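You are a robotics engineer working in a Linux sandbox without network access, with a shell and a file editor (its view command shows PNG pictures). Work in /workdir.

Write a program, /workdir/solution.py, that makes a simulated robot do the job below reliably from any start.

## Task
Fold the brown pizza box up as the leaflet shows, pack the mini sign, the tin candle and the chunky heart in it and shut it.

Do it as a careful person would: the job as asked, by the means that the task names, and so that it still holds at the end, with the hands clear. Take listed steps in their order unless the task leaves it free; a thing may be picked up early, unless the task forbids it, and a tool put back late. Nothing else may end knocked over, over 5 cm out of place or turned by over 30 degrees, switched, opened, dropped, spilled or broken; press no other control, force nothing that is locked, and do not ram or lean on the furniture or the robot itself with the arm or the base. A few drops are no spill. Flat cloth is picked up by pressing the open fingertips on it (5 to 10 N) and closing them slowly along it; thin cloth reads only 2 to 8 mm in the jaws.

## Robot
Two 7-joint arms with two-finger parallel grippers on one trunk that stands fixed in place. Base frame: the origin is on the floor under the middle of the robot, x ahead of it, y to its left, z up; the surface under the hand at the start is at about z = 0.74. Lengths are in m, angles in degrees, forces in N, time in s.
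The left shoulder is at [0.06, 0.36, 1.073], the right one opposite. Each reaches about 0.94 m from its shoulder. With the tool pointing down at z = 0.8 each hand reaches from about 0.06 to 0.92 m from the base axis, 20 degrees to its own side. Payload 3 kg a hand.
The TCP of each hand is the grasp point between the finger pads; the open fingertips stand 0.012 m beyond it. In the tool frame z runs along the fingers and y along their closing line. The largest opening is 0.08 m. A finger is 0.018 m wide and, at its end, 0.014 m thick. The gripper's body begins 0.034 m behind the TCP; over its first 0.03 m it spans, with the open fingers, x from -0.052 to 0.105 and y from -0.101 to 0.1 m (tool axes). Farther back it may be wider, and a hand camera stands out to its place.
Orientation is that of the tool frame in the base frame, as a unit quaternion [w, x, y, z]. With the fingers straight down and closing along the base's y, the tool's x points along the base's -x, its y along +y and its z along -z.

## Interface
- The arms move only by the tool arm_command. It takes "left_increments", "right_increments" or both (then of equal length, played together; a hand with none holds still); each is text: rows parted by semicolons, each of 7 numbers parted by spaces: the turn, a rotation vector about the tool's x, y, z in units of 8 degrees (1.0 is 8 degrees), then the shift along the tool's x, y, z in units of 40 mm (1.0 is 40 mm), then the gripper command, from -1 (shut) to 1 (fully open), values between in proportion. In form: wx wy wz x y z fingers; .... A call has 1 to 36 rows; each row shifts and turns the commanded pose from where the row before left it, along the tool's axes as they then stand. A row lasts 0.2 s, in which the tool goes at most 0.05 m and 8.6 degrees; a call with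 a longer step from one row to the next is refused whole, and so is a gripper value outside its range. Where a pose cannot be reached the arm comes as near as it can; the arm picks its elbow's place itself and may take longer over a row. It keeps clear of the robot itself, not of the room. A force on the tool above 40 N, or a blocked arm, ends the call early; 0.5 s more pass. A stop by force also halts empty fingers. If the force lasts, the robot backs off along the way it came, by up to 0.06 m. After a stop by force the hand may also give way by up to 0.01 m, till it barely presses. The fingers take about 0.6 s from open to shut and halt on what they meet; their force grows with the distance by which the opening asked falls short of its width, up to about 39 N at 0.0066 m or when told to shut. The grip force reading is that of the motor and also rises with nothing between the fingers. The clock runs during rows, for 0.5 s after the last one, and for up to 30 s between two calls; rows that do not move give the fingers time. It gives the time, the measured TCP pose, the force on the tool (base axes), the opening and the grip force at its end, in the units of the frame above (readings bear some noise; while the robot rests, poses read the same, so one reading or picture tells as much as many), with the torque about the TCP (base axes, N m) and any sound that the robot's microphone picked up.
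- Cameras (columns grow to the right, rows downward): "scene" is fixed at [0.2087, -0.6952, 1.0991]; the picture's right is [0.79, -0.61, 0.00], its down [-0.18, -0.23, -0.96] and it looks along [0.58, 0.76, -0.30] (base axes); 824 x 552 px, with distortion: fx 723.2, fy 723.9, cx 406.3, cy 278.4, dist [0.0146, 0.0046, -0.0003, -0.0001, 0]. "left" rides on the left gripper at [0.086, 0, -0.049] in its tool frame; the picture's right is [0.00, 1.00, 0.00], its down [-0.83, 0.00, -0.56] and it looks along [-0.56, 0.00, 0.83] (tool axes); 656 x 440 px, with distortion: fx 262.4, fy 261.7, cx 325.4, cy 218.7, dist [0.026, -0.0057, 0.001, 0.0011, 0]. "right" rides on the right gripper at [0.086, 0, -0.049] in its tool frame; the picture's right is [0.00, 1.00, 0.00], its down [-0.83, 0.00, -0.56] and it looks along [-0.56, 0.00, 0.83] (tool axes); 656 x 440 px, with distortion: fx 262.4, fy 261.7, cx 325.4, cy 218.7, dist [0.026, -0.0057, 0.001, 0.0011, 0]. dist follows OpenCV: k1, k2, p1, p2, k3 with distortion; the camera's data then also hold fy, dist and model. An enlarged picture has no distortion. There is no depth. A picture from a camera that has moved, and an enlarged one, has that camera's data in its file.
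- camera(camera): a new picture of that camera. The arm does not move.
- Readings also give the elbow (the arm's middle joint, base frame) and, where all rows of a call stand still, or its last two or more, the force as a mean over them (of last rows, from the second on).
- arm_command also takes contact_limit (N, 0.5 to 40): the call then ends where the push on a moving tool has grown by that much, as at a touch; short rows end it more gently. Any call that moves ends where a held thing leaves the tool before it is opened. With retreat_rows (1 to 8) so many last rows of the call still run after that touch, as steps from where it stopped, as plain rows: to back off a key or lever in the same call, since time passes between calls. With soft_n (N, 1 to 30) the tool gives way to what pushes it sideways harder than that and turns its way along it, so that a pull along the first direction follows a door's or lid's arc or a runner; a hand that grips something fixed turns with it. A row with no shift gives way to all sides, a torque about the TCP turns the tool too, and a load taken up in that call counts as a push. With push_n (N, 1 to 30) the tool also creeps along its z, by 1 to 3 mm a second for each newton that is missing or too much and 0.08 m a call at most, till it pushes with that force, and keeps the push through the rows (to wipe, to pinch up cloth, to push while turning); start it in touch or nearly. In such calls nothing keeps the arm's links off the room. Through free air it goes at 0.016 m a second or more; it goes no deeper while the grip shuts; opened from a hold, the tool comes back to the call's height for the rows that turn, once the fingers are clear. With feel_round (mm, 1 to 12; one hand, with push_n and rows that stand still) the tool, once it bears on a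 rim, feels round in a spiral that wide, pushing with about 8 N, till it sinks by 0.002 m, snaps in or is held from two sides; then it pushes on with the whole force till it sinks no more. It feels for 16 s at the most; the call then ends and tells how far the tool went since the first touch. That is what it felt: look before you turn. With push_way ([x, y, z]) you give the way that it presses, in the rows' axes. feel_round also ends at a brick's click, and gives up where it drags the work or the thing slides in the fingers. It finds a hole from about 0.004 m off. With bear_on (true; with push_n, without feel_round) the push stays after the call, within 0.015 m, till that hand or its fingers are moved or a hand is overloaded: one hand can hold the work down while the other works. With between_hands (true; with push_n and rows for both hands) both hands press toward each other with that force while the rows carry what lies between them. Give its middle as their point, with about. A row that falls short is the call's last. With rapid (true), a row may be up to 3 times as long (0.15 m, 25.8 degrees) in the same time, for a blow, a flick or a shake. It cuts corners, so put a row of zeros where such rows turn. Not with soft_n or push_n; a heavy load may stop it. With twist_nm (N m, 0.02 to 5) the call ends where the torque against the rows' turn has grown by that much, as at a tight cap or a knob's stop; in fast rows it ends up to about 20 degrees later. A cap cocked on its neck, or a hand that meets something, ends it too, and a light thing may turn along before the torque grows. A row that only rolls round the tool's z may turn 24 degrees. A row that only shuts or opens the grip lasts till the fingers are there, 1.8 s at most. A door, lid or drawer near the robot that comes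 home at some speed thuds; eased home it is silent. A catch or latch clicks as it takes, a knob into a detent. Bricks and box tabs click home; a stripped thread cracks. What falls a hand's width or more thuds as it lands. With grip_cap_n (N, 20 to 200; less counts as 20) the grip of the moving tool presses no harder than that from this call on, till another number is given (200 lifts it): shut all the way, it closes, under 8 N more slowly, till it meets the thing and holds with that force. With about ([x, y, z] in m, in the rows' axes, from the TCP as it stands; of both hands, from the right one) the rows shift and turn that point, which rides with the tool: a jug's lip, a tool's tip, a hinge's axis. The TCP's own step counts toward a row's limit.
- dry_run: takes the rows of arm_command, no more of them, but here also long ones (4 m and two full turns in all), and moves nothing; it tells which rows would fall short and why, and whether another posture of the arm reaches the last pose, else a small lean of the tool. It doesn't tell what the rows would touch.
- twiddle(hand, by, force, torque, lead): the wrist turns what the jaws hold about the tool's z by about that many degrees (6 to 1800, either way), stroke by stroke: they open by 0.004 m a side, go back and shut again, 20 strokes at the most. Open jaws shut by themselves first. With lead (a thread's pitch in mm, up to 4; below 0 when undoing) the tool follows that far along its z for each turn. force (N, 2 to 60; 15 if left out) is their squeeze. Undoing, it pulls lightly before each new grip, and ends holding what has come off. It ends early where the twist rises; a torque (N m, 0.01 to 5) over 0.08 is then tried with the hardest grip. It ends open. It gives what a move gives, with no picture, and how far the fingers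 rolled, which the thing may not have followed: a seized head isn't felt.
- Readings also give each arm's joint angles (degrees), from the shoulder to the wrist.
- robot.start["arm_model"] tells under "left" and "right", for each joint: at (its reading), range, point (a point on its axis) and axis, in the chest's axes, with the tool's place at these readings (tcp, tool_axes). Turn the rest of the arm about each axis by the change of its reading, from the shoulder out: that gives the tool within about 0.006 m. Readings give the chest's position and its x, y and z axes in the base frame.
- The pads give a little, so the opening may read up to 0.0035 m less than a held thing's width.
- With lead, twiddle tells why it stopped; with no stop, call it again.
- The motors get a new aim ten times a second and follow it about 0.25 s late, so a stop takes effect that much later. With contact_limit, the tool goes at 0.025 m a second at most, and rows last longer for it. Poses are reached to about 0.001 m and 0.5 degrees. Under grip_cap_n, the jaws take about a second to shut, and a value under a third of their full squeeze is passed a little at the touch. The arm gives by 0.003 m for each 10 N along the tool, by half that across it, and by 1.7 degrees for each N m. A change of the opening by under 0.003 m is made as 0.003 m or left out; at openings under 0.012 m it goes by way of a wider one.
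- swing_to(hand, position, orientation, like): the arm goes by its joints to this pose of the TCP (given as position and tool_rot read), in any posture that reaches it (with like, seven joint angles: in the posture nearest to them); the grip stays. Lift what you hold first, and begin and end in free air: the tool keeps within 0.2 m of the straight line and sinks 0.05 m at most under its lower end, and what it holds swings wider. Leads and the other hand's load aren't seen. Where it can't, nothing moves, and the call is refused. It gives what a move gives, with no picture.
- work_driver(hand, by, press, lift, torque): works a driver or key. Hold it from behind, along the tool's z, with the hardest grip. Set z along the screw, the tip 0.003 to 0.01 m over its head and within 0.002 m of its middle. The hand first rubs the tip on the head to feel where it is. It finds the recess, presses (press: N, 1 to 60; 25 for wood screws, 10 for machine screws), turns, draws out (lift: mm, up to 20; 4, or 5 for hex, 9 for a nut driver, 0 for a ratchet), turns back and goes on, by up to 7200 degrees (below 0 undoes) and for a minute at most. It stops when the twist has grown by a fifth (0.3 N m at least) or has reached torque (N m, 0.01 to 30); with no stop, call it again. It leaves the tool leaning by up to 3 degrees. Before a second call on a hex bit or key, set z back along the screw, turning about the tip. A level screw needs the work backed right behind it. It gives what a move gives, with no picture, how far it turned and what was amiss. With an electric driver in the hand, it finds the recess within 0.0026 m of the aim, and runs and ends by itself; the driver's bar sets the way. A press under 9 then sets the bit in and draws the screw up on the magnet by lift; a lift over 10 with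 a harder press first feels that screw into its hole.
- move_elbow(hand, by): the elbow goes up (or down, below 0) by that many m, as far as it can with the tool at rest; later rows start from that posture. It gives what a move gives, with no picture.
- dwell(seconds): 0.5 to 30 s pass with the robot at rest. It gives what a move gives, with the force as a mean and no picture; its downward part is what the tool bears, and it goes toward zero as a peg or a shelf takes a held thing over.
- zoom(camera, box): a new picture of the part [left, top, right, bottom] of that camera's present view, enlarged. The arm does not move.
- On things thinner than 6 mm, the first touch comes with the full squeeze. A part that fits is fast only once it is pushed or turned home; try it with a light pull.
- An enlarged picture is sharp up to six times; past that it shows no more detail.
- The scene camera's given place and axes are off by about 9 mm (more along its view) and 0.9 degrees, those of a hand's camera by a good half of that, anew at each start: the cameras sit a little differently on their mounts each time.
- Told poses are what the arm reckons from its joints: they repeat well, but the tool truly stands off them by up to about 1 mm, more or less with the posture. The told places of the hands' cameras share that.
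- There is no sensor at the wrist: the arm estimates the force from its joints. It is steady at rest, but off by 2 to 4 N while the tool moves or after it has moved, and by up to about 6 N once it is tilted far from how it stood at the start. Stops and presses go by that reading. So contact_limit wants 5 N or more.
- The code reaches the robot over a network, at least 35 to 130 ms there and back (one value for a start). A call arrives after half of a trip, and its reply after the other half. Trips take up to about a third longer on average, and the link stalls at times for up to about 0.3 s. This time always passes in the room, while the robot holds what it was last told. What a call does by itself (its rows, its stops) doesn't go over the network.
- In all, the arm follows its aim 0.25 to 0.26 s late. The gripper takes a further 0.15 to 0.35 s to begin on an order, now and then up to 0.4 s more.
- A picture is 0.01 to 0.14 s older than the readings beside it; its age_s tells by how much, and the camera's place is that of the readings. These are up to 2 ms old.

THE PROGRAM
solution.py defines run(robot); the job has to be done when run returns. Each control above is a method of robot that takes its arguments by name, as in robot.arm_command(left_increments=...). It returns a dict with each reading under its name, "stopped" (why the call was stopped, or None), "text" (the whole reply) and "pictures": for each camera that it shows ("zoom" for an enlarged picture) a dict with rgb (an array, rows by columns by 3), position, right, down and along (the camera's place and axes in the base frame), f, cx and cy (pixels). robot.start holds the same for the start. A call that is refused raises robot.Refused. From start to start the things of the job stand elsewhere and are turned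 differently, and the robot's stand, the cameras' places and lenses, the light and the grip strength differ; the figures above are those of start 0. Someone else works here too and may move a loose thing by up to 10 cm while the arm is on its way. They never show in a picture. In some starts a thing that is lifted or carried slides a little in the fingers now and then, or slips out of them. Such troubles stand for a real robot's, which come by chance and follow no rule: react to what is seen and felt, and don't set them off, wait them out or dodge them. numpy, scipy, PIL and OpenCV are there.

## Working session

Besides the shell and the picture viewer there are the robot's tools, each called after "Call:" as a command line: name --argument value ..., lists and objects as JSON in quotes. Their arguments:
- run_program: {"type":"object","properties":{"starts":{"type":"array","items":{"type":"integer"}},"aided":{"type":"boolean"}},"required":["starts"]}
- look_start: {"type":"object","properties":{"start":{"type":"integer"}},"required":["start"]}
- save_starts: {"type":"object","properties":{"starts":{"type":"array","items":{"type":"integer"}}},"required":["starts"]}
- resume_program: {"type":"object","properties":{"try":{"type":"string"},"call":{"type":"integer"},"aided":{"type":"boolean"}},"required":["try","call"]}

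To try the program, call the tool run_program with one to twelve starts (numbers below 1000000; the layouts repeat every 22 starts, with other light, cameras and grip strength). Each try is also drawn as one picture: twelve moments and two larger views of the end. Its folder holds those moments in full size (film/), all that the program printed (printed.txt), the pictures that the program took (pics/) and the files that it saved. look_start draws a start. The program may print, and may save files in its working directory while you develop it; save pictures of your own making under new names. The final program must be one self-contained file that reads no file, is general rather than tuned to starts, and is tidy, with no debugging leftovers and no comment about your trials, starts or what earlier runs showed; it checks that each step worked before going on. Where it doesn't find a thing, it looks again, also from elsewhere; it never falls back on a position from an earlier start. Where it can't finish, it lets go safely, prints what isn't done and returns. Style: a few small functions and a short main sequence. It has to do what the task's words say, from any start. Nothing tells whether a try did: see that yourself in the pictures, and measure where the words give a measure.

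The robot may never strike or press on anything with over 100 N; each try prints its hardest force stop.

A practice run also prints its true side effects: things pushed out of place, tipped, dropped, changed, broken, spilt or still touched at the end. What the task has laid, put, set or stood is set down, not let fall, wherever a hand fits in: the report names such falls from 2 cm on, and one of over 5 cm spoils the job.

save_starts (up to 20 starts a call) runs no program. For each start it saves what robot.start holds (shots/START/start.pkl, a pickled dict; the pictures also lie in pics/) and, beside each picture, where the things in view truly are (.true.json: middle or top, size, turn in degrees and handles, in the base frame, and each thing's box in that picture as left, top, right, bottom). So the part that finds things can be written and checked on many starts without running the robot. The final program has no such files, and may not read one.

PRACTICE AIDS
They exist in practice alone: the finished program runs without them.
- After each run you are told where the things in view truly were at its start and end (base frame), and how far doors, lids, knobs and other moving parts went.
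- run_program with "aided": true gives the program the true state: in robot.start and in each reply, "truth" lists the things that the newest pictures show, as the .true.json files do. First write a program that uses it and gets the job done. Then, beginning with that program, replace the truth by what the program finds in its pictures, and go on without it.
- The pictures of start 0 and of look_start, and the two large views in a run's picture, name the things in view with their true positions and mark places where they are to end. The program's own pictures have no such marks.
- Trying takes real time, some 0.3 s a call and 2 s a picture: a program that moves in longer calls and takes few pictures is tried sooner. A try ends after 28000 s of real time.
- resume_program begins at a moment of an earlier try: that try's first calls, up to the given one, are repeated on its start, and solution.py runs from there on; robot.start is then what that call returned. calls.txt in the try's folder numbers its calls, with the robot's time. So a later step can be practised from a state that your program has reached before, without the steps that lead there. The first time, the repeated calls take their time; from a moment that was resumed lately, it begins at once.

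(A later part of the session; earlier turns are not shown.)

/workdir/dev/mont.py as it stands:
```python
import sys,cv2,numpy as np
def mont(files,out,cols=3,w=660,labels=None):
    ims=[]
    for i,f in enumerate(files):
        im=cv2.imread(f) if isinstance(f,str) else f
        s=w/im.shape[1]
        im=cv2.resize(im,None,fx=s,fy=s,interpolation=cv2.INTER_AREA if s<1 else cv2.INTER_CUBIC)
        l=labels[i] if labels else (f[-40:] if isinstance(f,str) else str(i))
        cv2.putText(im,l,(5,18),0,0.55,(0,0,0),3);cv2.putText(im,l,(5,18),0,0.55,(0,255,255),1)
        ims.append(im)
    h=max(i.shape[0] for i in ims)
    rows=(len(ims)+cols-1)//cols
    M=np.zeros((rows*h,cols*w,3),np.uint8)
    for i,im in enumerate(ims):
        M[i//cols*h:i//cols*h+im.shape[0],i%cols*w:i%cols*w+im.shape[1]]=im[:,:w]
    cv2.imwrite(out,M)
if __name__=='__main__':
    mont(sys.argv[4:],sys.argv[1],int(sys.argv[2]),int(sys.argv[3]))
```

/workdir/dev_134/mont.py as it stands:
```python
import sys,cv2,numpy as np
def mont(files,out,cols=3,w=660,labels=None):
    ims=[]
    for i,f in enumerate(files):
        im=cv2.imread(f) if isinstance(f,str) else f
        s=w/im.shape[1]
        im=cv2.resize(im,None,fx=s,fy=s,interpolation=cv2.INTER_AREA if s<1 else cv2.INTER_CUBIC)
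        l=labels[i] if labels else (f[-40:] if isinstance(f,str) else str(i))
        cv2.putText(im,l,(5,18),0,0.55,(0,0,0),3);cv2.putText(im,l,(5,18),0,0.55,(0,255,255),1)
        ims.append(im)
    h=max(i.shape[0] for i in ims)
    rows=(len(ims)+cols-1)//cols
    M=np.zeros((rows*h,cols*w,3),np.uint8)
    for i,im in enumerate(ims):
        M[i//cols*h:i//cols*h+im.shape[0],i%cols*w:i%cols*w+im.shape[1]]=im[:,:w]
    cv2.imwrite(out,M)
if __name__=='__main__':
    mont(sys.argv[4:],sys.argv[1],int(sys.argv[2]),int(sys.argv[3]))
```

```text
truly, parts that move: brown pizza box right lid wing turns from 90 (shut) to 0 (open) degrees: 0 at the start, 0 to 98.5 on the way, 87.7 at the end; brown pizza box lid flap turns from 90 (shut) to 0 (open) degrees: 0 at the start, 0 to 172 on the way, 94 at the end; brown pizza box lid turns from 90 (shut) to 0 (open) degrees: 0 at the start, -1.1 to 91.7 on the way, 91.7 at the end; brown pizza box right back ear turns from 90 (shut) to 0 (open) degrees: 0 at the start, -75.6 to 90 on the way, 90 at the end; brown pizza box right front ear turns from 90 (shut) to 0 (open) degrees: -0 at the start, -75.7 to 99.5 on the way, 89.6 at the end; brown pizza box back wall turns from 90 (shut) to 0 (open) degrees: -0 at the start, -0.7 to 90.5 on the way, 90.5 at the end; brown pizza box left lid wing turns from 90 (shut) to 0 (open) degrees: 0 at the start, 0 to 98.9 on the way, 87.7 at the end; brown pizza box inner wall turns from 90 (shut) to 0 (open) degrees: 0 at the start, 0 to 115.9 on the way, 94.3 at the end

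start 103: the program ran to its end; ended at 922 s after 394 calls; force stops 0; side effects: none; picture: runs/163_start103/film.png
truly, at the start (base frame, m): brown pizza box middle [0.679, 0.095, 0.741], turned 175.0 degrees; mini sign middle [0.866, -0.296, 0.751], turned 38.0 degrees; brown pizza box inside top [0.679, 0.093, 0.743], turned 175.0 degrees; tin candle middle [0.505, -0.264, 0.756], turned 85.0 degrees; chunky heart middle [0.629, 0.358, 0.75], turned 23.0 degrees; brown pizza box lid flap middle [0.648, -0.236, 0.741], turned to 0.0 degrees (shut 90.0, open 0.0); brown pizza box right front ear middle [0.58, 0.222, 0.741], turned to -0.0 degrees (shut 90.0, open 0.0); brown pizza box wall top middle [0.692, 0.237, 0.741], turned to -0.0 degrees (shut 90.0, open 0.0); brown pizza box front wall middle [0.69, 0.21, 0.741], turned to -0.0 degrees (shut 90.0, open 0.0); brown pizza box inner wall middle [0.695, 0.264, 0.741], turned to 0.0 degrees (shut 90.0, open 0.0); brown pizza box right side middle [0.569, 0.105, 0.741], turned to 0.0 degrees (shut 90.0, open 0.0); brown pizza box lid middle [0.658, -0.131, 0.741], turned to 0.0 degrees (shut 90.0, open 0.0); brown pizza box right lid wing middle [0.558, -0.125, 0.741], turned to 0.0 degrees (shut 90.0, open 0.0); brown pizza box left lid wing middle [0.758, -0.143, 0.741], turned to 0.0 degrees (shut 90.0, open 0.0); tea towel middle [0.608, -0.557, 0.757], its own corners [[0.734, -0.555, 0.742], [0.639, -0.547, 0.741], [0.485, -0.625, 0.741], [0.557, -0.515, 0.755]], 19% lying open; brown pizza box left front ear middle [0.8, 0.201, 0.741], turned to -0.0 degrees (shut 90.0, open 0.0)
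truly, at the end (base frame, m): brown pizza box middle [0.533, -0.029, 0.741], turned 120.0 degrees; brown pizza box inside top [0.531, -0.03, 0.743], turned 120.0 degrees; brown pizza box lid middle [0.529, -0.031, 0.786], turned to 91.7 degrees (shut 90.0, open 0.0); brown pizza box wall top middle [0.609, 0.015, 0.79], turned to 84.3 degrees (shut 90.0, open 0.0); brown pizza box right lid wing middle [0.49, 0.042, 0.767], turned to 87.7 degrees (shut 90.0, open 0.0); brown pizza box right side middle [0.489, 0.046, 0.766], turned to 89.4 degrees (shut 90.0, open 0.0); brown pizza box right front ear middle [0.581, 0.065, 0.766], turned to 89.6 degrees (shut 90.0, open 0.0); brown pizza box left lid wing middle [0.572, -0.102, 0.767], turned to 87.7 degrees (shut 90.0, open 0.0); brown pizza box left side middle [0.576, -0.104, 0.766], turned to 89.4 degrees (shut 90.0, open 0.0); brown pizza box inner wall middle [0.606, 0.013, 0.767], turned to 94.8 degrees (shut 90.0, open 0.0); brown pizza box lid flap middle [0.602, 0.011, 0.763], turned to 94.1 degrees (shut 90.0, open 0.0); brown pizza box front wall middle [0.612, 0.017, 0.766], turned to 89.4 degrees (shut 90.0, open 0.0); brown pizza box right back ear middle [0.426, -0.021, 0.766], turned to 90.0 degrees (shut 90.0, open 0.0); brown pizza box back wall middle [0.453, -0.075, 0.766], turned to 90.5 degrees (shut 90.0, open 0.0); box leaflet middle [0.924, -0.012, 0.873], turned -97.0 degrees; tea towel middle [0.608, -0.557, 0.757], its own corners [[0.734, -0.555, 0.742], [0.639, -0.547, 0.741], [0.485, -0.625, 0.741], [0.557, -0.515, 0.755]], 19% lying open
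truly, parts that move: brown pizza box lid flap turns from 90 (shut) to 0 (open) degrees: 0 at the start, 0 to 172 on the way, 94.1 at the end; brown pizza box right front ear turns from 90 (shut) to 0 (open) degrees: -0 at the start, -76 to 99.3 on the way, 89.6 at the end; brown pizza box wall top turns from 90 (shut) to 0 (open) degrees: -0 at the start, -0 to 89.7 on the way, 84.3 at the end; brown pizza box front wall turns from 90 (shut) to 0 (open) degrees: -0 at the start, -0 to 91.7 on the way, 89.4 at the end; brown pizza box inner wall turns from 90 (shut) to 0 (open) degrees: 0 at the start, 0 to 118 on the way, 94.8 at the end; brown pizza box right side turns from 90 (shut) to 0 (open) degrees: 0 at the start, -0.2 to 160.3 on the way, 89.4 at the end; brown pizza box lid turns from 90 (shut) to 0 (open) degrees: 0 at the start, -1.3 to 91.7 on the way, 91.7 at the end; brown pizza box right lid wing turns from 90 (shut) to 0 (open) degrees: 0 at the start, 0 to 94.1 on the way, 87.7 at the end

start 104: the program ran to its end; ended at 907 s after 391 calls; force stops 0; side effects: none; picture: runs/163_start104/film.png
truly, at the start (base frame, m): brown pizza box middle [0.625, 0.067, 0.741], turned -176.0 degrees; mini sign middle [0.512, -0.321, 0.751], turned 81.0 degrees; brown pizza box inside top [0.625, 0.065, 0.743], turned -176.0 degrees; tin candle middle [0.848, -0.257, 0.756], turned 54.0 degrees; chunky heart middle [0.729, 0.365, 0.75], turned 143.0 degrees; brown pizza box right front ear middle [0.507, 0.177, 0.741], turned to -0.0 degrees (shut 90.0, open 0.0); brown pizza box inner wall middle [0.614, 0.237, 0.741], turned to 0.0 degrees (shut 90.0, open 0.0); brown pizza box wall top middle [0.616, 0.21, 0.741], turned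 to -0.0 degrees (shut 90.0, open 0.0); brown pizza box front wall middle [0.617, 0.183, 0.741], turned to -0.0 degrees (shut 90.0, open 0.0); brown pizza box right lid wing middle [0.54, -0.169, 0.741], turned to 0.0 degrees (shut 90.0, open 0.0); brown pizza box right side middle [0.515, 0.06, 0.741], turned to 0.0 degrees (shut 90.0, open 0.0); brown pizza box lid flap middle [0.647, -0.264, 0.741], turned to 0.0 degrees (shut 90.0, open 0.0); brown pizza box lid middle [0.64, -0.159, 0.741], turned to 0.0 degrees (shut 90.0, open 0.0); brown pizza box left front ear middle [0.727, 0.191, 0.741], turned to -0.0 degrees (shut 90.0, open 0.0); brown pizza box right back ear middle [0.522, -0.055, 0.741], turned to 0.0 degrees (shut 90.0, open 0.0); brown pizza box left side middle [0.735, 0.074, 0.741], turned to 0.0 degrees (shut 90.0, open 0.0)
truly, at the end (base frame, m): brown pizza box middle [0.534, -0.03, 0.741], turned 122.0 degrees; brown pizza box inside top [0.532, -0.031, 0.743], turned 122.0 degrees; brown pizza box lid middle [0.53, -0.033, 0.786], turned to 91.7 degrees (shut 90.0, open 0.0); brown pizza box wall top middle [0.609, 0.016, 0.79], turned to 86.1 degrees (shut 90.0, open 0.0); brown pizza box right lid wing middle [0.488, 0.039, 0.767], turned to 87.7 degrees (shut 90.0, open 0.0); brown pizza box right side middle [0.488, 0.043, 0.766], turned to 89.4 degrees (shut 90.0, open 0.0); brown pizza box right front ear middle [0.579, 0.065, 0.766], turned to 89.6 degrees (shut 90.0, open 0.0); brown pizza box left lid wing middle [0.576, -0.102, 0.767], turned to 87.7 degrees (shut 90.0, open 0.0); brown pizza box left side middle [0.579, -0.104, 0.766], turned to 89.4 degrees (shut 90.0, open 0.0); brown pizza box inner wall middle [0.606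, 0.014, 0.766], turned to 93.0 degrees (shut 90.0, open 0.0); brown pizza box lid flap middle [0.601, 0.012, 0.763], turned to 94.0 degrees (shut 90.0, open 0.0); brown pizza box front wall middle [0.612, 0.018, 0.766], turned to 89.4 degrees (shut 90.0, open 0.0); brown pizza box right back ear middle [0.427, -0.026, 0.766], turned to 90.0 degrees (shut 90.0, open 0.0); brown pizza box back wall middle [0.456, -0.079, 0.766], turned to 90.5 degrees (shut 90.0, open 0.0); tea towel middle [0.608, -0.557, 0.757], its own corners [[0.734, -0.555, 0.742], [0.639, -0.547, 0.741], [0.485, -0.625, 0.741], [0.557, -0.516, 0.755]], 19% lying open
truly, parts that move: brown pizza box right front ear turns from 90 (shut) to 0 (open) degrees: -0 at the start, -75.3 to 99.3 on the way, 89.6 at the end; brown pizza box inner wall turns from 90 (shut) to 0 (open) degrees: 0 at the start, 0 to 113.3 on the way, 93 at the end; brown pizza box wall top turns from 90 (shut) to 0 (open) degrees: -0 at the start, -0 to 89.2 on the way, 86.1 at the end; brown pizza box front wall turns from 90 (shut) to 0 (open) degrees: -0 at the start, -0 to 91.3 on the way, 89.4 at the end; brown pizza box right lid wing turns from 90 (shut) to 0 (open) degrees: 0 at the start, 0 to 94.7 on the way, 87.7 at the end; brown pizza box right side turns from 90 (shut) to 0 (open) degrees: 0 at the start, -0.1 to 160 on the way, 89.4 at the end; brown pizza box lid flap turns from 90 (shut) to 0 (open) degrees: 0 at the start, 0 to 172 on the way, 94 at the end; brown pizza box lid turns from 90 (shut) to 0 (open) degrees: 0 at the start, -1 to 91.7 on the way, 91.7 at the end

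start 105: the program ran to its end; ended at 1002 s after 441 calls; force stops 0; side effects: none; picture: runs/163_start105/film.png
truly, at the start (base frame, m): brown pizza box middle [0.687, -0.059, 0.741], turned -162.0 degrees; mini sign middle [0.563, -0.312, 0.751], turned -73.0 degrees; brown pizza box inside top [0.688, -0.061, 0.743], turned -162.0 degrees; tin candle middle [0.874, -0.439, 0.756], turned 0.0 degrees; chunky heart middle [0.64, 0.24, 0.75], turned 174.0 degrees; brown pizza box inner wall middle [0.634, 0.103, 0.741], turned to 0.0 degrees (shut 90.0, open 0.0); brown pizza box wall top middle [0.642, 0.077, 0.741], turned to -0.0 degrees (shut 90.0, open 0.0); brown pizza box front wall middle [0.651, 0.051, 0.741], turned to -0.0 degrees (shut 90.0, open 0.0); brown pizza box left front ear middle [0.755, 0.087, 0.741], turned to -0.0 degrees (shut 90.0, open 0.0); brown pizza box right front ear middle [0.545, 0.018, 0.741], turned to -0.0 degrees (shut 90.0, open 0.0); brown pizza box left side middle [0.792, -0.024, 0.741], turned to 0.0 degrees (shut 90.0, open 0.0); brown pizza box right back ear middle [0.618, -0.203, 0.741], turned to 0.0 degrees (shut 90.0, open 0.0); brown pizza box right side middle [0.582, -0.094, 0.741], turned to 0.0 degrees (shut 90.0, open 0.0); brown pizza box right lid wing middle [0.663, -0.308, 0.741], turned to 0.0 degrees (shut 90.0, open 0.0); box leaflet middle [0.974, -0.017, 0.873], turned -92.0 degrees; brown pizza box back wall middle [0.723, -0.169, 0.741], turned to -0.0 degrees (shut 90.0, open 0.0)
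truly, at the end (base frame, m): brown pizza box middle [0.586, 0.008, 0.741], turned 121.0 degrees; brown pizza box lid middle [0.582, 0.006, 0.786], turned to 91.7 degrees (shut 90.0, open 0.0); brown pizza box wall top middle [0.662, 0.053, 0.79], turned to 84.7 degrees (shut 90.0, open 0.0); brown pizza box right lid wing middle [0.542, 0.078, 0.767], turned to 87.7 degrees (shut 90.0, open 0.0); brown pizza box right side middle [0.542, 0.083, 0.766], turned to 89.4 degrees (shut 90.0, open 0.0); brown pizza box left lid wing middle [0.626, -0.064, 0.767], turned to 87.7 degrees (shut 90.0, open 0.0); brown pizza box left side middle [0.63, -0.066, 0.766], turned to 89.4 degrees (shut 90.0, open 0.0); brown pizza box inner wall middle [0.659, 0.051, 0.766], turned to 94.4 degrees (shut 90.0, open 0.0); brown pizza box lid flap middle [0.654, 0.049, 0.763], turned to 94.3 degrees (shut 90.0, open 0.0); brown pizza box front wall middle [0.665, 0.055, 0.766], turned to 89.4 degrees (shut 90.0, open 0.0); brown pizza box back wall middle [0.507, -0.038, 0.766], turned to 90.5 degrees (shut 90.0, open 0.0); box leaflet middle [0.974, -0.017, 0.873], turned -92.0 degrees
truly, parts that move: brown pizza box inner wall turns from 90 (shut) to 0 (open) degrees: 0 at the start, 0 to 115.6 on the way, 94.4 at the end; brown pizza box wall top turns from 90 (shut) to 0 (open) degrees: -0 at the start, -0 to 88.9 on the way, 84.7 at the end; brown pizza box front wall turns from 90 (shut) to 0 (open) degrees: -0 at the start, -0 to 91.7 on the way, 89.4 at the end; brown pizza box left front ear turns from 90 (shut) to 0 (open) degrees: -0 at the start, -76.3 to 100.6 on the way, 89.6 at the end; brown pizza box right front ear turns from 90 (shut) to 0 (open) degrees: -0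 at the start, -74.6 to 99.1 on the way, 89.6 at the end; brown pizza box left side turns from 90 (shut) to 0 (open) degrees: 0 at the start, 0 to 160.4 on the way, 89.4 at the end; brown pizza box right back ear turns from 90 (shut) to 0 (open) degrees: 0 at the start, -74.6 to 90 on the way, 90 at the end; brown pizza box right side turns from 90 (shut) to 0 (open) degrees: 0 at the start, -0.2 to 159.8 on the way, 89.4 at the end

start 106: the program ran to its end; ended at 895 s after 403 calls; force stops 0; side effects: none; picture: runs/163_start106/film.png
truly, at the start (base frame, m): brown pizza box middle [0.663, 0.114, 0.741], turned -172.0 degrees; mini sign middle [0.574, -0.286, 0.751], turned -113.0 degrees; brown pizza box inside top [0.663, 0.113, 0.743], turned -172.0 degrees; tin candle middle [0.907, -0.268, 0.756], turned -127.0 degrees; chunky heart middle [0.6, 0.362, 0.75], turned 81.0 degrees; brown pizza box right front ear middle [0.538, 0.216, 0.741], turned to -0.0 degrees (shut 90.0, open 0.0); brown pizza box lid flap middle [0.708, -0.215, 0.741], turned to 0.0 degrees (shut 90.0, open 0.0); brown pizza box inner wall middle [0.64, 0.283, 0.741], turned to 0.0 degrees (shut 90.0, open 0.0); brown pizza box wall top middle [0.644, 0.256, 0.741], turned to -0.0 degrees (shut 90.0, open 0.0); brown pizza box right lid wing middle [0.594, -0.126, 0.741], turned to 0.0 degrees (shut 90.0, open 0.0); brown pizza box front wall middle [0.648, 0.229, 0.741], turned to -0.0 degrees (shut 90.0, open 0.0); brown pizza box lid middle [0.694, -0.11, 0.741], turned to 0.0 degrees (shut 90.0, open 0.0); brown pizza box right side middle [0.553, 0.1, 0.741], turned to 0.0 degrees (shut 90.0, open 0.0); brown pizza box left lid wing middle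 [0.794, -0.099, 0.741], turned to 0.0 degrees (shut 90.0, open 0.0); brown pizza box left front ear middle [0.757, 0.246, 0.741], turned to -0.0 degrees (shut 90.0, open 0.0); brown pizza box right back ear middle [0.569, -0.015, 0.741], turned to 0.0 degrees (shut 90.0, open 0.0)
truly, at the end (base frame, m): brown pizza box middle [0.535, -0.029, 0.741], turned 122.0 degrees; brown pizza box inside top [0.533, -0.03, 0.743], turned 122.0 degrees; brown pizza box lid middle [0.531, -0.032, 0.786], turned to 91.7 degrees (shut 90.0, open 0.0); brown pizza box wall top middle [0.609, 0.018, 0.79], turned to 86.9 degrees (shut 90.0, open 0.0); brown pizza box right lid wing middle [0.489, 0.04, 0.767], turned to 87.7 degrees (shut 90.0, open 0.0); brown pizza box right side middle [0.488, 0.044, 0.766], turned to 89.4 degrees (shut 90.0, open 0.0); brown pizza box left lid wing middle [0.577, -0.1, 0.767], turned to 87.7 degrees (shut 90.0, open 0.0); brown pizza box left side middle [0.581, -0.103, 0.766], turned to 89.4 degrees (shut 90.0, open 0.0); brown pizza box inner wall middle [0.606, 0.016, 0.766], turned to 92.3 degrees (shut 90.0, open 0.0); brown pizza box lid flap middle [0.602, 0.013, 0.763], turned to 94.4 degrees (shut 90.0, open 0.0); brown pizza box front wall middle [0.612, 0.02, 0.766], turned to 89.4 degrees (shut 90.0, open 0.0); brown pizza box left back ear middle [0.492, -0.127, 0.766], turned to 90.0 degrees (shut 90.0, open 0.0); brown pizza box back wall middle [0.457, -0.078, 0.766], turned to 90.5 degrees (shut 90.0, open 0.0); tea towel middle [0.608, -0.557, 0.757], its own corners [[0.734, -0.555, 0.742], [0.639, -0.547, 0.741], [0.485, -0.625, 0.741], [0.557, -0.516, 0.755]], 19% lying open; box leaflet middle [0.934, 0.096, 0.873],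 turned -90.0 degrees
truly, parts that move: brown pizza box right front ear turns from 90 (shut) to 0 (open) degrees: -0 at the start, -76.2 to 100.2 on the way, 89.6 at the end; brown pizza box lid flap turns from 90 (shut) to 0 (open) degrees: 0 at the start, 0 to 172 on the way, 94.4 at the end; brown pizza box inner wall turns from 90 (shut) to 0 (open) degrees: 0 at the start, 0 to 111.6 on the way, 92.3 at the end; brown pizza box wall top turns from 90 (shut) to 0 (open) degrees: -0 at the start, -0 to 90.1 on the way, 86.9 at the end; brown pizza box right lid wing turns from 90 (shut) to 0 (open) degrees: 0 at the start, 0 to 98.8 on the way, 87.7 at the end; brown pizza box front wall turns from 90 (shut) to 0 (open) degrees: -0 at the start, -0 to 91.4 on the way, 89.4 at the end; brown pizza box lid turns from 90 (shut) to 0 (open) degrees: 0 at the start, -1.3 to 91.7 on the way, 91.7 at the end; brown pizza box right side turns from 90 (shut) to 0 (open) degrees: 0 at the start, 0 to 160.3 on the way, 89.4 at the end

start 107: the program ran to its end; ended at 977 s after 415 calls; force stops 0; side effects: none; picture: runs/163_start107/film.png
truly, at the start (base frame, m): brown pizza box middle [0.608, 0.016, 0.741], turned -173.0 degrees; mini sign middle [0.538, -0.375, 0.751], turned -118.0 degrees; brown pizza box inside top [0.608, 0.014, 0.743], turned -173.0 degrees; tin candle middle [0.875, -0.31, 0.756], turned -101.0 degrees; chunky heart middle [0.712, 0.261, 0.75], turned -158.0 degrees; brown pizza box front wall middle [0.594, 0.131, 0.741], turned to -0.0 degrees (shut 90.0, open 0.0); brown pizza box wall top middle [0.591, 0.158, 0.741], turned to -0.0 degrees (shut 90.0, open 0.0); brown pizza box inner wall middle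 [0.588, 0.185, 0.741], turned to 0.0 degrees (shut 90.0, open 0.0); brown pizza box left front ear middle [0.704, 0.146, 0.741], turned to -0.0 degrees (shut 90.0, open 0.0); brown pizza box right front ear middle [0.484, 0.12, 0.741], turned to -0.0 degrees (shut 90.0, open 0.0); brown pizza box left side middle [0.718, 0.029, 0.741], turned to 0.0 degrees (shut 90.0, open 0.0); brown pizza box lid flap middle [0.647, -0.314, 0.741], turned to 0.0 degrees (shut 90.0, open 0.0); brown pizza box right side middle [0.498, 0.003, 0.741], turned to 0.0 degrees (shut 90.0, open 0.0); brown pizza box right lid wing middle [0.535, -0.224, 0.741], turned to 0.0 degrees (shut 90.0, open 0.0); brown pizza box lid middle [0.635, -0.209, 0.741], turned to 0.0 degrees (shut 90.0, open 0.0); tea towel middle [0.608, -0.557, 0.757], its own corners [[0.734, -0.555, 0.742], [0.639, -0.547, 0.741], [0.485, -0.625, 0.741], [0.557, -0.516, 0.755]], 19% lying open
truly, at the end (base frame, m): brown pizza box middle [0.531, -0.029, 0.741], turned 122.0 degrees; brown pizza box inside top [0.53, -0.03, 0.743], turned 122.0 degrees; brown pizza box lid middle [0.527, -0.031, 0.786], turned to 91.7 degrees (shut 90.0, open 0.0); brown pizza box wall top middle [0.607, 0.018, 0.79], turned to 82.9 degrees (shut 90.0, open 0.0); brown pizza box right lid wing middle [0.486, 0.04, 0.767], turned to 87.7 degrees (shut 90.0, open 0.0); brown pizza box right side middle [0.486, 0.045, 0.766], turned to 89.4 degrees (shut 90.0, open 0.0); brown pizza box left lid wing middle [0.573, -0.1, 0.767], turned to 87.7 degrees (shut 90.0, open 0.0); brown pizza box left side middle [0.577, -0.103, 0.766], turned to 89.4 degrees (shut 90.0, open 0.0); brown pizza box inner wall middle [0.603, 0.016, 0.767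], turned to 96.1 degrees (shut 90.0, open 0.0); brown pizza box lid flap middle [0.599, 0.013, 0.763], turned to 94.9 degrees (shut 90.0, open 0.0); brown pizza box front wall middle [0.609, 0.019, 0.766], turned to 89.4 degrees (shut 90.0, open 0.0); brown pizza box back wall middle [0.454, -0.077, 0.766], turned to 90.5 degrees (shut 90.0, open 0.0); box leaflet middle [0.902, -0.016, 0.873], turned -82.0 degrees; tea towel middle [0.608, -0.557, 0.757], its own corners [[0.734, -0.555, 0.742], [0.639, -0.547, 0.741], [0.485, -0.625, 0.741], [0.557, -0.516, 0.755]], 19% lying open
truly, parts that move: brown pizza box front wall turns from 90 (shut) to 0 (open) degrees: -0 at the start, -0 to 91.8 on the way, 89.4 at the end; brown pizza box wall top turns from 90 (shut) to 0 (open) degrees: -0 at the start, -0 to 88.8 on the way, 82.9 at the end; brown pizza box inner wall turns from 90 (shut) to 0 (open) degrees: 0 at the start, 0 to 121.4 on the way, 96.1 at the end; brown pizza box left front ear turns from 90 (shut) to 0 (open) degrees: -0 at the start, -76.7 to 102 on the way, 89.6 at the end; brown pizza box right front ear turns from 90 (shut) to 0 (open) degrees: -0 at the start, -74.2 to 98.3 on the way, 89.6 at the end; brown pizza box left side turns from 90 (shut) to 0 (open) degrees: 0 at the start, 0 to 160.5 on the way, 89.4 at the end; brown pizza box lid flap turns from 90 (shut) to 0 (open) degrees: 0 at the start, 0 to 172 on the way, 94.9 at the end; brown pizza box right side turns from 90 (shut) to 0 (open) degrees: 0 at the start, 0 to 159.7 on the way, 89.4 at the end

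start 108: the program ran to its end; ended at 899 s after 400 calls; force stops 0; side effects: none; picture: runs/163_start108/film.png
truly, at the start (base frame, m): brown pizza box middle [0.697, 0.058, 0.741], turned 176.0 degrees; mini sign middle [0.622, -0.367, 0.751], turned 48.0 degrees; brown pizza box inside top [0.697, 0.056, 0.743], turned 176.0 degrees; tin candle middle [0.921, -0.348, 0.756], turned 166.0 degrees; chunky heart middle [0.816, 0.318, 0.75], turned -15.0 degrees; brown pizza box right lid wing middle [0.583, -0.165, 0.741], turned to 0.0 degrees (shut 90.0, open 0.0); brown pizza box right front ear middle [0.594, 0.182, 0.741], turned to -0.0 degrees (shut 90.0, open 0.0); brown pizza box front wall middle [0.705, 0.173, 0.741], turned to -0.0 degrees (shut 90.0, open 0.0); brown pizza box wall top middle [0.706, 0.201, 0.741], turned to -0.0 degrees (shut 90.0, open 0.0); brown pizza box right side middle [0.587, 0.064, 0.741], turned to 0.0 degrees (shut 90.0, open 0.0); brown pizza box inner wall middle [0.708, 0.227, 0.741], turned to 0.0 degrees (shut 90.0, open 0.0); brown pizza box right back ear middle [0.58, -0.051, 0.741], turned to 0.0 degrees (shut 90.0, open 0.0); brown pizza box lid middle [0.683, -0.168, 0.741], turned to 0.0 degrees (shut 90.0, open 0.0); brown pizza box lid flap middle [0.677, -0.274, 0.741], turned to 0.0 degrees (shut 90.0, open 0.0); brown pizza box left front ear middle [0.815, 0.168, 0.741], turned to -0.0 degrees (shut 90.0, open 0.0); brown pizza box left side middle [0.808, 0.051, 0.741], turned to 0.0 degrees (shut 90.0, open 0.0)
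truly, at the end (base frame, m): brown pizza box middle [0.635, 0.046, 0.741], turned 121.0 degrees; brown pizza box inside top [0.634, 0.045, 0.743], turned 121.0 degrees; brown pizza box lid middle [0.632, 0.044, 0.786], turned to 91.7 degrees (shut 90.0, open 0.0); brown pizza box wall top middle [0.712, 0.092, 0.79], turned to 86.4 degrees (shut 90.0, open 0.0); brown pizza box right lid wing middle [0.591, 0.116, 0.767], turned to 87.7 degrees (shut 90.0, open 0.0); brown pizza box right side middle [0.591, 0.121, 0.766], turned to 89.4 degrees (shut 90.0, open 0.0); brown pizza box inner wall middle [0.708, 0.09, 0.766], turned to 92.7 degrees (shut 90.0, open 0.0); brown pizza box left lid wing middle [0.676, -0.026, 0.767], turned to 87.7 degrees (shut 90.0, open 0.0); brown pizza box left side middle [0.68, -0.028, 0.766], turned to 89.4 degrees (shut 90.0, open 0.0); brown pizza box lid flap middle [0.704, 0.087, 0.763], turned to 93.7 degrees (shut 90.0, open 0.0); brown pizza box front wall middle [0.714, 0.093, 0.766], turned to 89.4 degrees (shut 90.0, open 0.0); brown pizza box right back ear middle [0.529, 0.053, 0.766], turned to 90.0 degrees (shut 90.0, open 0.0); brown pizza box back wall middle [0.557, 0.0, 0.766], turned to 90.5 degrees (shut 90.0, open 0.0); box leaflet middle [1.057, 0.018, 0.873], turned -89.0 degrees
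truly, parts that move: brown pizza box right lid wing turns from 90 (shut) to 0 (open) degrees: 0 at the start, 0 to 96.6 on the way, 87.7 at the end; brown pizza box right front ear turns from 90 (shut) to 0 (open) degrees: -0 at the start, -71.6 to 100.7 on the way, 89.6 at the end; brown pizza box front wall turns from 90 (shut) to 0 (open) degrees: -0 at the start, -0 to 91.3 on the way, 89.4 at the end; brown pizza box wall top turns from 90 (shut) to 0 (open) degrees: -0 at the start, -0 to 89.4 on the way, 86.4 at the end; brown pizza box right side turns from 90 (shut) to 0 (open) degrees: 0 at the start, -0.2 to 158.9 on the way, 89.4 at the end; brown pizza box inner wall turns from 90 (shut) to 0 (open) degrees: 0 at the start, 0 to 109 on the way, 92.7 at the end; brown pizza box right back ear turns from 90 (shut) to 0 (open) degrees: 0 at the start, -71.5 to 90 on the way, 90 at the end; brown pizza box lid turns from 90 (shut) to 0 (open) degrees: 0 at the start, -1 to 91.7 on the way, 91.7 at the end

start 109: the program ran to its end; ended at 908 s after 399 calls; force stops 0; side effects: none; picture: runs/163_start109/film.png
truly, at the start (base frame, m): brown pizza box middle [0.666, 0.054, 0.741], turned -176.0 degrees; mini sign middle [0.92, -0.337, 0.751], turned -136.0 degrees; brown pizza box inside top [0.666, 0.052, 0.743], turned -176.0 degrees; tin candle middle [0.696, -0.378, 0.756], turned -150.0 degrees; chunky heart middle [0.675, 0.329, 0.75], turned 87.0 degrees; brown pizza box right front ear middle [0.546, 0.162, 0.741], turned to -0.0 degrees (shut 90.0, open 0.0); brown pizza box right lid wing middle [0.583, -0.183, 0.741], turned to 0.0 degrees (shut 90.0, open 0.0); brown pizza box lid flap middle [0.691,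 -0.278, 0.741], turned to 0.0 degrees (shut 90.0, open 0.0); brown pizza box inner wall middle [0.653, 0.223, 0.741], turned to 0.0 degrees (shut 90.0, open 0.0); brown pizza box wall top middle [0.655, 0.196, 0.741], turned to -0.0 degrees (shut 90.0, open 0.0); brown pizza box lid middle [0.683, -0.172, 0.741], turned to 0.0 degrees (shut 90.0, open 0.0); brown pizza box front wall middle [0.657, 0.169, 0.741], turned to -0.0 degrees (shut 90.0, open 0.0); brown pizza box right side middle [0.555, 0.045, 0.741], turned to -0.0 degrees (shut 90.0, open 0.0); brown pizza box right back ear middle [0.564, -0.07, 0.741], turned to 0.0 degrees (shut 90.0, open 0.0); brown pizza box left lid wing middle [0.783, -0.168, 0.741], turned to 0.0 degrees (shut 90.0, open 0.0); brown pizza box back wall middle [0.674, -0.062, 0.741], turned to -0.0 degrees (shut 90.0, open 0.0)
truly, at the end (base frame, m): brown pizza box middle [0.634, 0.045, 0.741], turned 121.0 degrees; brown pizza box inside top [0.632, 0.044, 0.743], turned 121.0 degrees; brown pizza box lid middle [0.63, 0.042, 0.786], turned to 91.7 degrees (shut 90.0, open 0.0); brown pizza box wall top middle [0.71, 0.09, 0.79], turned to 83.3 degrees (shut 90.0, open 0.0); brown pizza box right lid wing middle [0.59, 0.115, 0.767], turned to 87.7 degrees (shut 90.0, open 0.0); brown pizza box right side middle [0.59, 0.119, 0.766], turned to 89.4 degrees (shut 90.0, open 0.0); brown pizza box left lid wing middle [0.674, -0.028, 0.767], turned to 87.7 degrees (shut 90.0, open 0.0); brown pizza box left side middle [0.678, -0.03, 0.766], turned to 89.4 degrees (shut 90.0, open 0.0); brown pizza box inner wall middle [0.707, 0.088, 0.767], turned to 95.8 degrees (shut 90.0, open 0.0); brown pizza box lid flap middle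 [0.702, 0.085, 0.763], turned to 94.8 degrees (shut 90.0, open 0.0); brown pizza box front wall middle [0.713, 0.091, 0.766], turned to 89.4 degrees (shut 90.0, open 0.0); brown pizza box right back ear middle [0.527, 0.051, 0.766], turned to 90.0 degrees (shut 90.0, open 0.0); brown pizza box left back ear middle [0.588, -0.052, 0.766], turned to 90.0 degrees (shut 90.0, open 0.0); brown pizza box back wall middle [0.555, -0.002, 0.766], turned to 90.5 degrees (shut 90.0, open 0.0); box leaflet middle [1.03, -0.05, 0.873], turned -95.0 degrees
truly, parts that move: brown pizza box right front ear turns from 90 (shut) to 0 (open) degrees: -0 at the start, -75.4 to 100.4 on the way, 89.6 at the end; brown pizza box right lid wing turns from 90 (shut) to 0 (open) degrees: 0 at the start, 0 to 95.7 on the way, 87.7 at the end; brown pizza box lid flap turns from 90 (shut) to 0 (open) degrees: 0 at the start, 0 to 172 on the way, 94.8 at the end; brown pizza box inner wall turns from 90 (shut) to 0 (open) degrees: 0 at the start, 0 to 118.2 on the way, 95.8 at the end; brown pizza box wall top turns from 90 (shut) to 0 (open) degrees: -0 at the start, -0 to 88.9 on the way, 83.3 at the end; brown pizza box lid turns from 90 (shut) to 0 (open) degrees: 0 at the start, -1.4 to 91.7 on the way, 91.7 at the end; brown pizza box front wall turns from 90 (shut) to 0 (open) degrees: -0 at the start, -0 to 92 on the way, 89.4 at the end; brown pizza box right side turns from 90 (shut) to 0 (open) degrees: -0 at the start, -0.3 to 160.1 on the way, 89.4 at the end
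```

View /workdir/runs/163_start101/film.png

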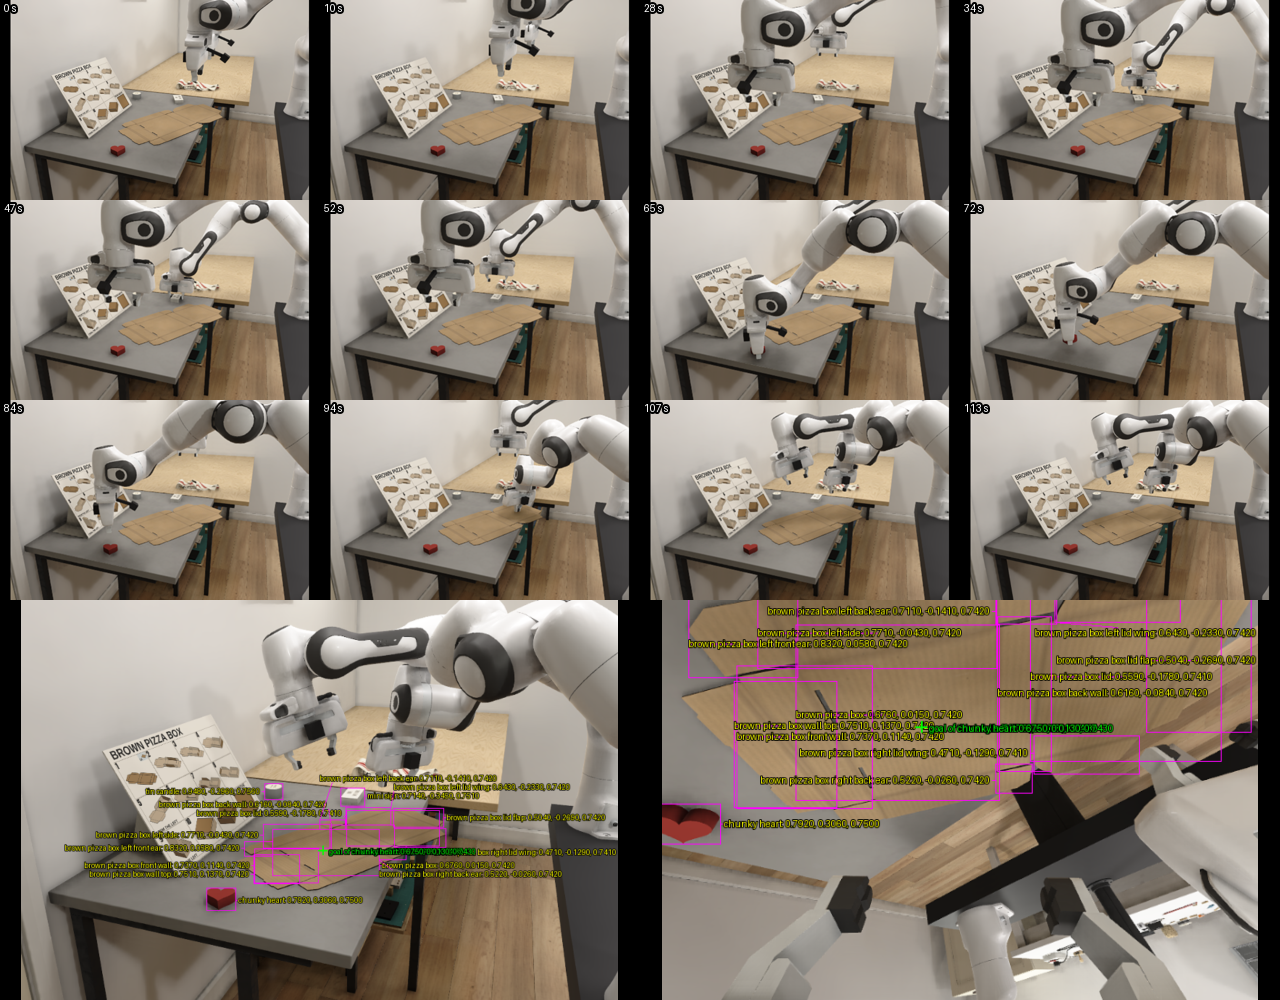

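```bash
cd /workdir/runs/163_start101 && ls . pics | head -80 && cut -c1-260 calls.txt | tail -50
```

```text
.:
calls.txt
film
film.png
pics
printed.txt
solution.py

pics:
000_left.json
000_left.png
000_right.json
000_right.png
000_scene.json
000_scene.png
002_left.json
002_left.png
003_right.json
003_right.png
005_left.json
005_left.png
006_right.json
006_right.png
009_left.json
009_left.png
010_right.json
010_right.png
012_left.json
012_left.png
013_right.json
013_right.png
016_left.json
016_left.png
017_right.json
017_right.png
019_left.json
019_left.png
020_right.json
020_right.png
026_right.json
026_right.png
042_right.json
042_right.png
048_left.json
048_left.png
064_left.json
064_left.png
074_left.json
074_left.png
075_right.json
075_right.png
078_left.json
078_left.png
079_right.json
079_right.png
081_left.json
081_left.png
082_right.json
082_right.png
20 28.8 s dry_run
21 30.5 s arm_command
22 31.9 s arm_command
23 31.9 s camera
24 33.8 s arm_command
25 35.9 s arm_command
26 37.9 s arm_command
27 38.0 s dry_run
28 41.3 s arm_command
29 43.5 s arm_command
30 46.6 s arm_command
31 47.4 s arm_command
32 49.3 s arm_command
33 50.7 s arm_command
34 51.9 s arm_command
35 52.0 s camera
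36 54.1 s arm_command
37 54.4 s dry_run
38 58.5 s arm_command
39 60.8 s arm_command
40 60.9 s camera
41 62.9 s arm_command
42 65.0 s arm_command
43 67.7 s arm_command
44 67.8 s dry_run
45 71.6 s arm_command
46 73.7 s arm_command
47 78.2 s arm_command
48 79.0 s arm_command
49 81.0 s arm_command
50 82.3 s arm_command
51 83.6 s arm_command
52 83.6 s camera
53 88.6 s arm_command
54 93.7 s arm_command
55 97.8 s arm_command
56 101.0 s arm_command
57 101.7 s arm_command
58 102.9 s arm_command
59 104.3 s arm_command
60 104.3 s camera
61 104.4 s camera
62 107.1 s arm_command
63 107.2 s camera
64 107.2 s camera
65 109.4 s arm_command
66 109.4 s camera
67 109.5 s camera
68 111.7 s arm_command
69 112.7 s arm_command
```

```bash
cd /workdir && cp solution.py dev/final_163.py && cat dev/z_dbg.py | head -130 && sh dev/build dbg && python3 dev/mont.py /tmp/m.png 2 640 runs/163_start101/pics/074_left.png runs/163_start101/pics/075_right.png runs/163_start101/pics/078_left.png runs/163_start101/pics/079_right.png runs/163_start101/pics/081_left.png runs/163_start101/pics/082_right.png
```

```text
# ---- development only
import pickle, time
np.set_printoptions(precision=1, suppress=True, linewidth=200)
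NAMES = {'left side': 'far side', 'right side': 'near side', 'left front ear': 'far front ear', 'right front ear': 'near front ear', 'left back ear': 'far back ear',
         'right back ear': 'near back ear', 'left lid wing': 'far wing', 'right lid wing': 'near wing', 'lid flap': 'flap'}
D = {'n': 0, 'T': {}, 'job': None, 't': 0}
def short(n): return 'FW' if n == 'front wall' else ''.join(w[0] for w in n.split()) if ' ' in n else n
def true_pose(T):
    A, B = [], []
    for n, a in (('', (0, 0)), (' right side', (-86.6, 0)), (' left side', (86.6, 0)), (' front wall', (0, 91.5)), (' back wall', (0, -91.5))):
        t = T.get('brown pizza box' + n)
        if t: A.append(a); B.append(t.get('pivot', t['centre'])[:2])
    if len(A) < 2: return None
    A, B = np.array(A), np.array(B) * 1000; a, b = A - A.mean(0), B - B.mean(0)
    yaw = np.degrees(np.arctan2((a[:, 0] * b[:, 1] - a[:, 1] * b[:, 0]).sum(), (a * b).sum()))
    return vec(*(B.mean(0) - turn(0, 0, yaw)[:2, :2] @ A.mean(0)), yaw)
def log(*a):
    print('%d/%ds' % (D['n'], D['t']), *a, file=open('log.txt', 'a'))
    if D.get('echo'): print('%d/%ds' % (D['n'], D['t']), *a)
class Spy:
    def __init__(self, robot): self.r, self.start, self.Refused = robot, robot.start, robot.Refused
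    def __getattr__(self, k):
        def call(**kw):
            D['n'] += 1
            r = getattr(self.r, k)(**kw)
            D['t'] = r.get('time', D['t'])
            if k not in ('camera', 'dry_run'):
                import traceback
                where = ' '.join('%s:%d' % (f.name, f.lineno) for f in traceback.extract_stack()[:-1] if f.name not in ('g', 'go', 'play', 'run', 'attempt', '<module>'))[-90:]
                with open('trace.pkl', 'ab') as f: pickle.dump((D['n'], where, kw, {a: b for a, b in r.items() if a not in ('pictures', 'truth')}), f)
            D['T'].update({t['name']: t for t in r.get('truth') or []} if k == 'camera' else {})
            for l in r['text'].split('\n'):
                if 'heard' in l: log('  ', l)
            if 'held thing' in (r.get('stopped') or ''): log('  ', r['stopped'][:60])
            return r
        return call
def _stopped(self, *a): Exception.__init__(self, *a); log('  STOP', str(a[0])[:150], [h.pose()[0] - h.p for h in D['job'].hands] if 'short' in str(a[0]) else '')
Stopped.__init__ = _stopped
def report(job, tag, expected=()):
    T, b = D['T'], job.box
    A = {NAMES.get(n[16:], n[16:]): t['now'] for n, t in T.items() if 'now' in t}
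    tp = true_pose(T)
    log(tag, vec(*b.o[:2], b.yaw), '' if tp is None else 'err %s' % (vec(*b.o[:2], b.yaw) - tp), ' '.join('%s=%.0f(%s)' % (short(c), b.angles[c], '%.0f' % A[c] if c in A else '') for c in expected))
def save(job, tag):
    state = {k: (vars(v) if isinstance(v, (Frame, Table)) else v) for k, v in vars(job).items() if k in ('box', 'table', 'leaflet', 'station', 'stances')}
    state.update(mounts=[h.mount for h in job.hands], items=[i.frame and vars(i.frame) for i in job.items], packed=len(job.packed), clicks=job.left.clicks + job.right.clicks)
    pickle.dump(state, open('state_%d.pkl' % D['n'], 'wb'))
def restore(robot, s):
    job = Job(Spy(robot))
    def make(cls, d):
        if d is None: return None
        o = cls.__new__(cls); o.__dict__.update(d); return o
    job.box, job.table, job.station, job.leaflet = make(Box, s['box']), make(Table, s['table']), make(Frame, s['station']), s['leaflet']
    job.stances = [x for x in (OVER_BLANK, OVER_TRAY, OVER_STATION) if x == s['stances']][0] if s['stances'] in (OVER_BLANK, OVER_TRAY, OVER_STATION) else OVER_STATION
    for h, m in zip(job.hands, s['mounts']): h.mount[:] = m
    for i, f in zip(job.items, s['items']): i.frame = make(Frame, f)
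    job.packed = job.items[:s['packed']]
    if job.box.angles.get('front wall') == 89.3 or s.get('clicks', 0) > 1: job.locked = TRAY; job.box = job.box.bent(TRAY); job.left.clicks = 2
    return job
def wrap(owner, name, after):
    f = owner[name] if isinstance(owner, dict) else getattr(owner, name)
    def g(*a, **k):
        r = f(*a, **k); after(r, *a, **k); return r
    g.__name__ = name
    owner.__setitem__(name, g) if isinstance(owner, dict) else setattr(owner, name, g)
def item_err(item):
    t = D['T'].get(item.name)
    return '%s %s' % (vec(*item.frame.o[:2], item.frame.yaw), '' if not t else 'err %s' % vec(*(item.frame.o[:2] - vec(*t['centre'][:2]) * 1000), (item.frame.yaw - t['yaw'] + item.period / 2) % item.period - item.period / 2))
def _survey(r, job):
    report(job, 'survey'); log(' table', vec(job.table.near, job.table.right, job.table.left), 'leaflet', job.leaflet[0, :2], job.leaflet[36, :2], [h.mount for h in job.hands])
    log(' ', *[item_err(i) for i in job.items]); save(job, '')
wrap(Job, '__init__', lambda r, job, robot: D.update(job=job))
wrap(Job, 'survey', _survey)
_views = Job.views
def _fresh(self, *a):
    D['T'] = {}; return _views(self, *a)
Job.views = _fresh
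wrap(Job, 'look', lambda r, job, expected=(): (report(job, ' look', expected), save(job, '')))
wrap(Job, 'search', lambda r, job, item, views=(): log('  searched', item.name, item_err(item)))
wrap(Item, 'sight', lambda r, item, view, a=0: a or log('  sight', item.name, r, item_err(item)))
wrap(globals(), 'fit_box', lambda r, *a, **k: r or log('  fit failed'))
wrap(globals(), 'choose_grip', lambda g, job, item, o: log('  grip', item.name, g.hand.name, type(g).__name__[0], 'h %.0f' % g.hand.angles(g.pose(item.frame)[1])[0], g.pitch, g.roll, 'room %.0f' % g.clearance(item.frame, obstacles_to(job, item))))
wrap(Item, 'patch', lambda r, item, views, box: log('  patch', None if r is None else (len(r), box.local(r.mean(0))), 'true', item.name in D['T'] and box.local(vec(*D['T'][item.name]['centre']) * 1000)))
wrap(globals(), 'pick', lambda g, job, item: log('  held %.1f' % g.hand.width))
wrap(globals(), 'lower', lambda r, job, g, f, level: log('  lowered %.1f' % r, vec(*f.o[:2], f.yaw), 'w %.1f' % g.hand.width))
_attempt = attempt
def attempt(job, posture, move, *a):
    log(move.__name__); _attempt(job, posture, move, *a)
_run = run
def _bite(level, pad, length, force): log('   bite', force, 'level %.1f' % level, pad.where(), pad.hand.read('wrist_force') @ pad.crease.R)
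wrap(globals(), 'bite', _bite)
_go = Hand.go
def _g(self, *way, **k):
    r = _go(self, *way, **k)
    if len(way) == 36 or len(way) == 8 and 'push' in k: log('   arc', len(way), D['job'].box.local(self.point()), self.read('wrist_force') @ D['job'].box.R)
    return r
Hand.go = _g
def run(robot): _run(Spy(robot))
SEEN = {}
def peek(tag, hand=None, cams=('scene',)):
    job = D['job']
    T = {t['name']: t for c in cams for t in job.robot.camera(camera=c).get('truth') or []}
    A = {short(NAMES.get(n[16:], n[16:])): t['now'] for n, t in T.items() if 'now' in t}
    tp = true_pose(T)
    log('  ', tag, '|', ' '.join('%s=%.0f' % (k, a) for k, a in A.items() if abs(a - SEEN.get(k, 0)) > 0.9), '|', tp,
        '' if hand is None else '| tip %s F %s w %.1f' % (job.box.local(hand.point()), hand.read('wrist_force') @ job.box.R, hand.width))
    SEEN.update({k: v for k, v in A.items() if abs(v - SEEN.get(k, 0)) > 0.9})
def trace(name='left', cams=('scene',)):
    go = Hand.go
    def g(self, *a, **k):
        r = go(self, *a, **k)
        if self.name in name: peek(self.name[0] + ' ' + ' '.join(k), self, cams)
        return r
    Hand.go = g
_view_init = View.__init__
def _vi(self, picture, mount):
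    _view_init(self, picture, mount); self.raw = {**picture, 'rgb': cv2.imencode('.png', picture['rgb'])[1]}
View.__init__ = _vi
_measure = Job.measure
def _m(self, views, box, creases):
    if not hasattr(views[0], 'saved'):
        views[0].saved = True
        pickle.dump(dict(views=[(v.raw, v.mount.copy()) for v in views], box=vars(self.box.moved(box)), creases=dict(creases), table=vars(self.table), truth=D['T']), open('look_%d.pkl' % D['n'], 'wb'))
    return _measure(self, views, box, creases)
Job.measure = _m
```

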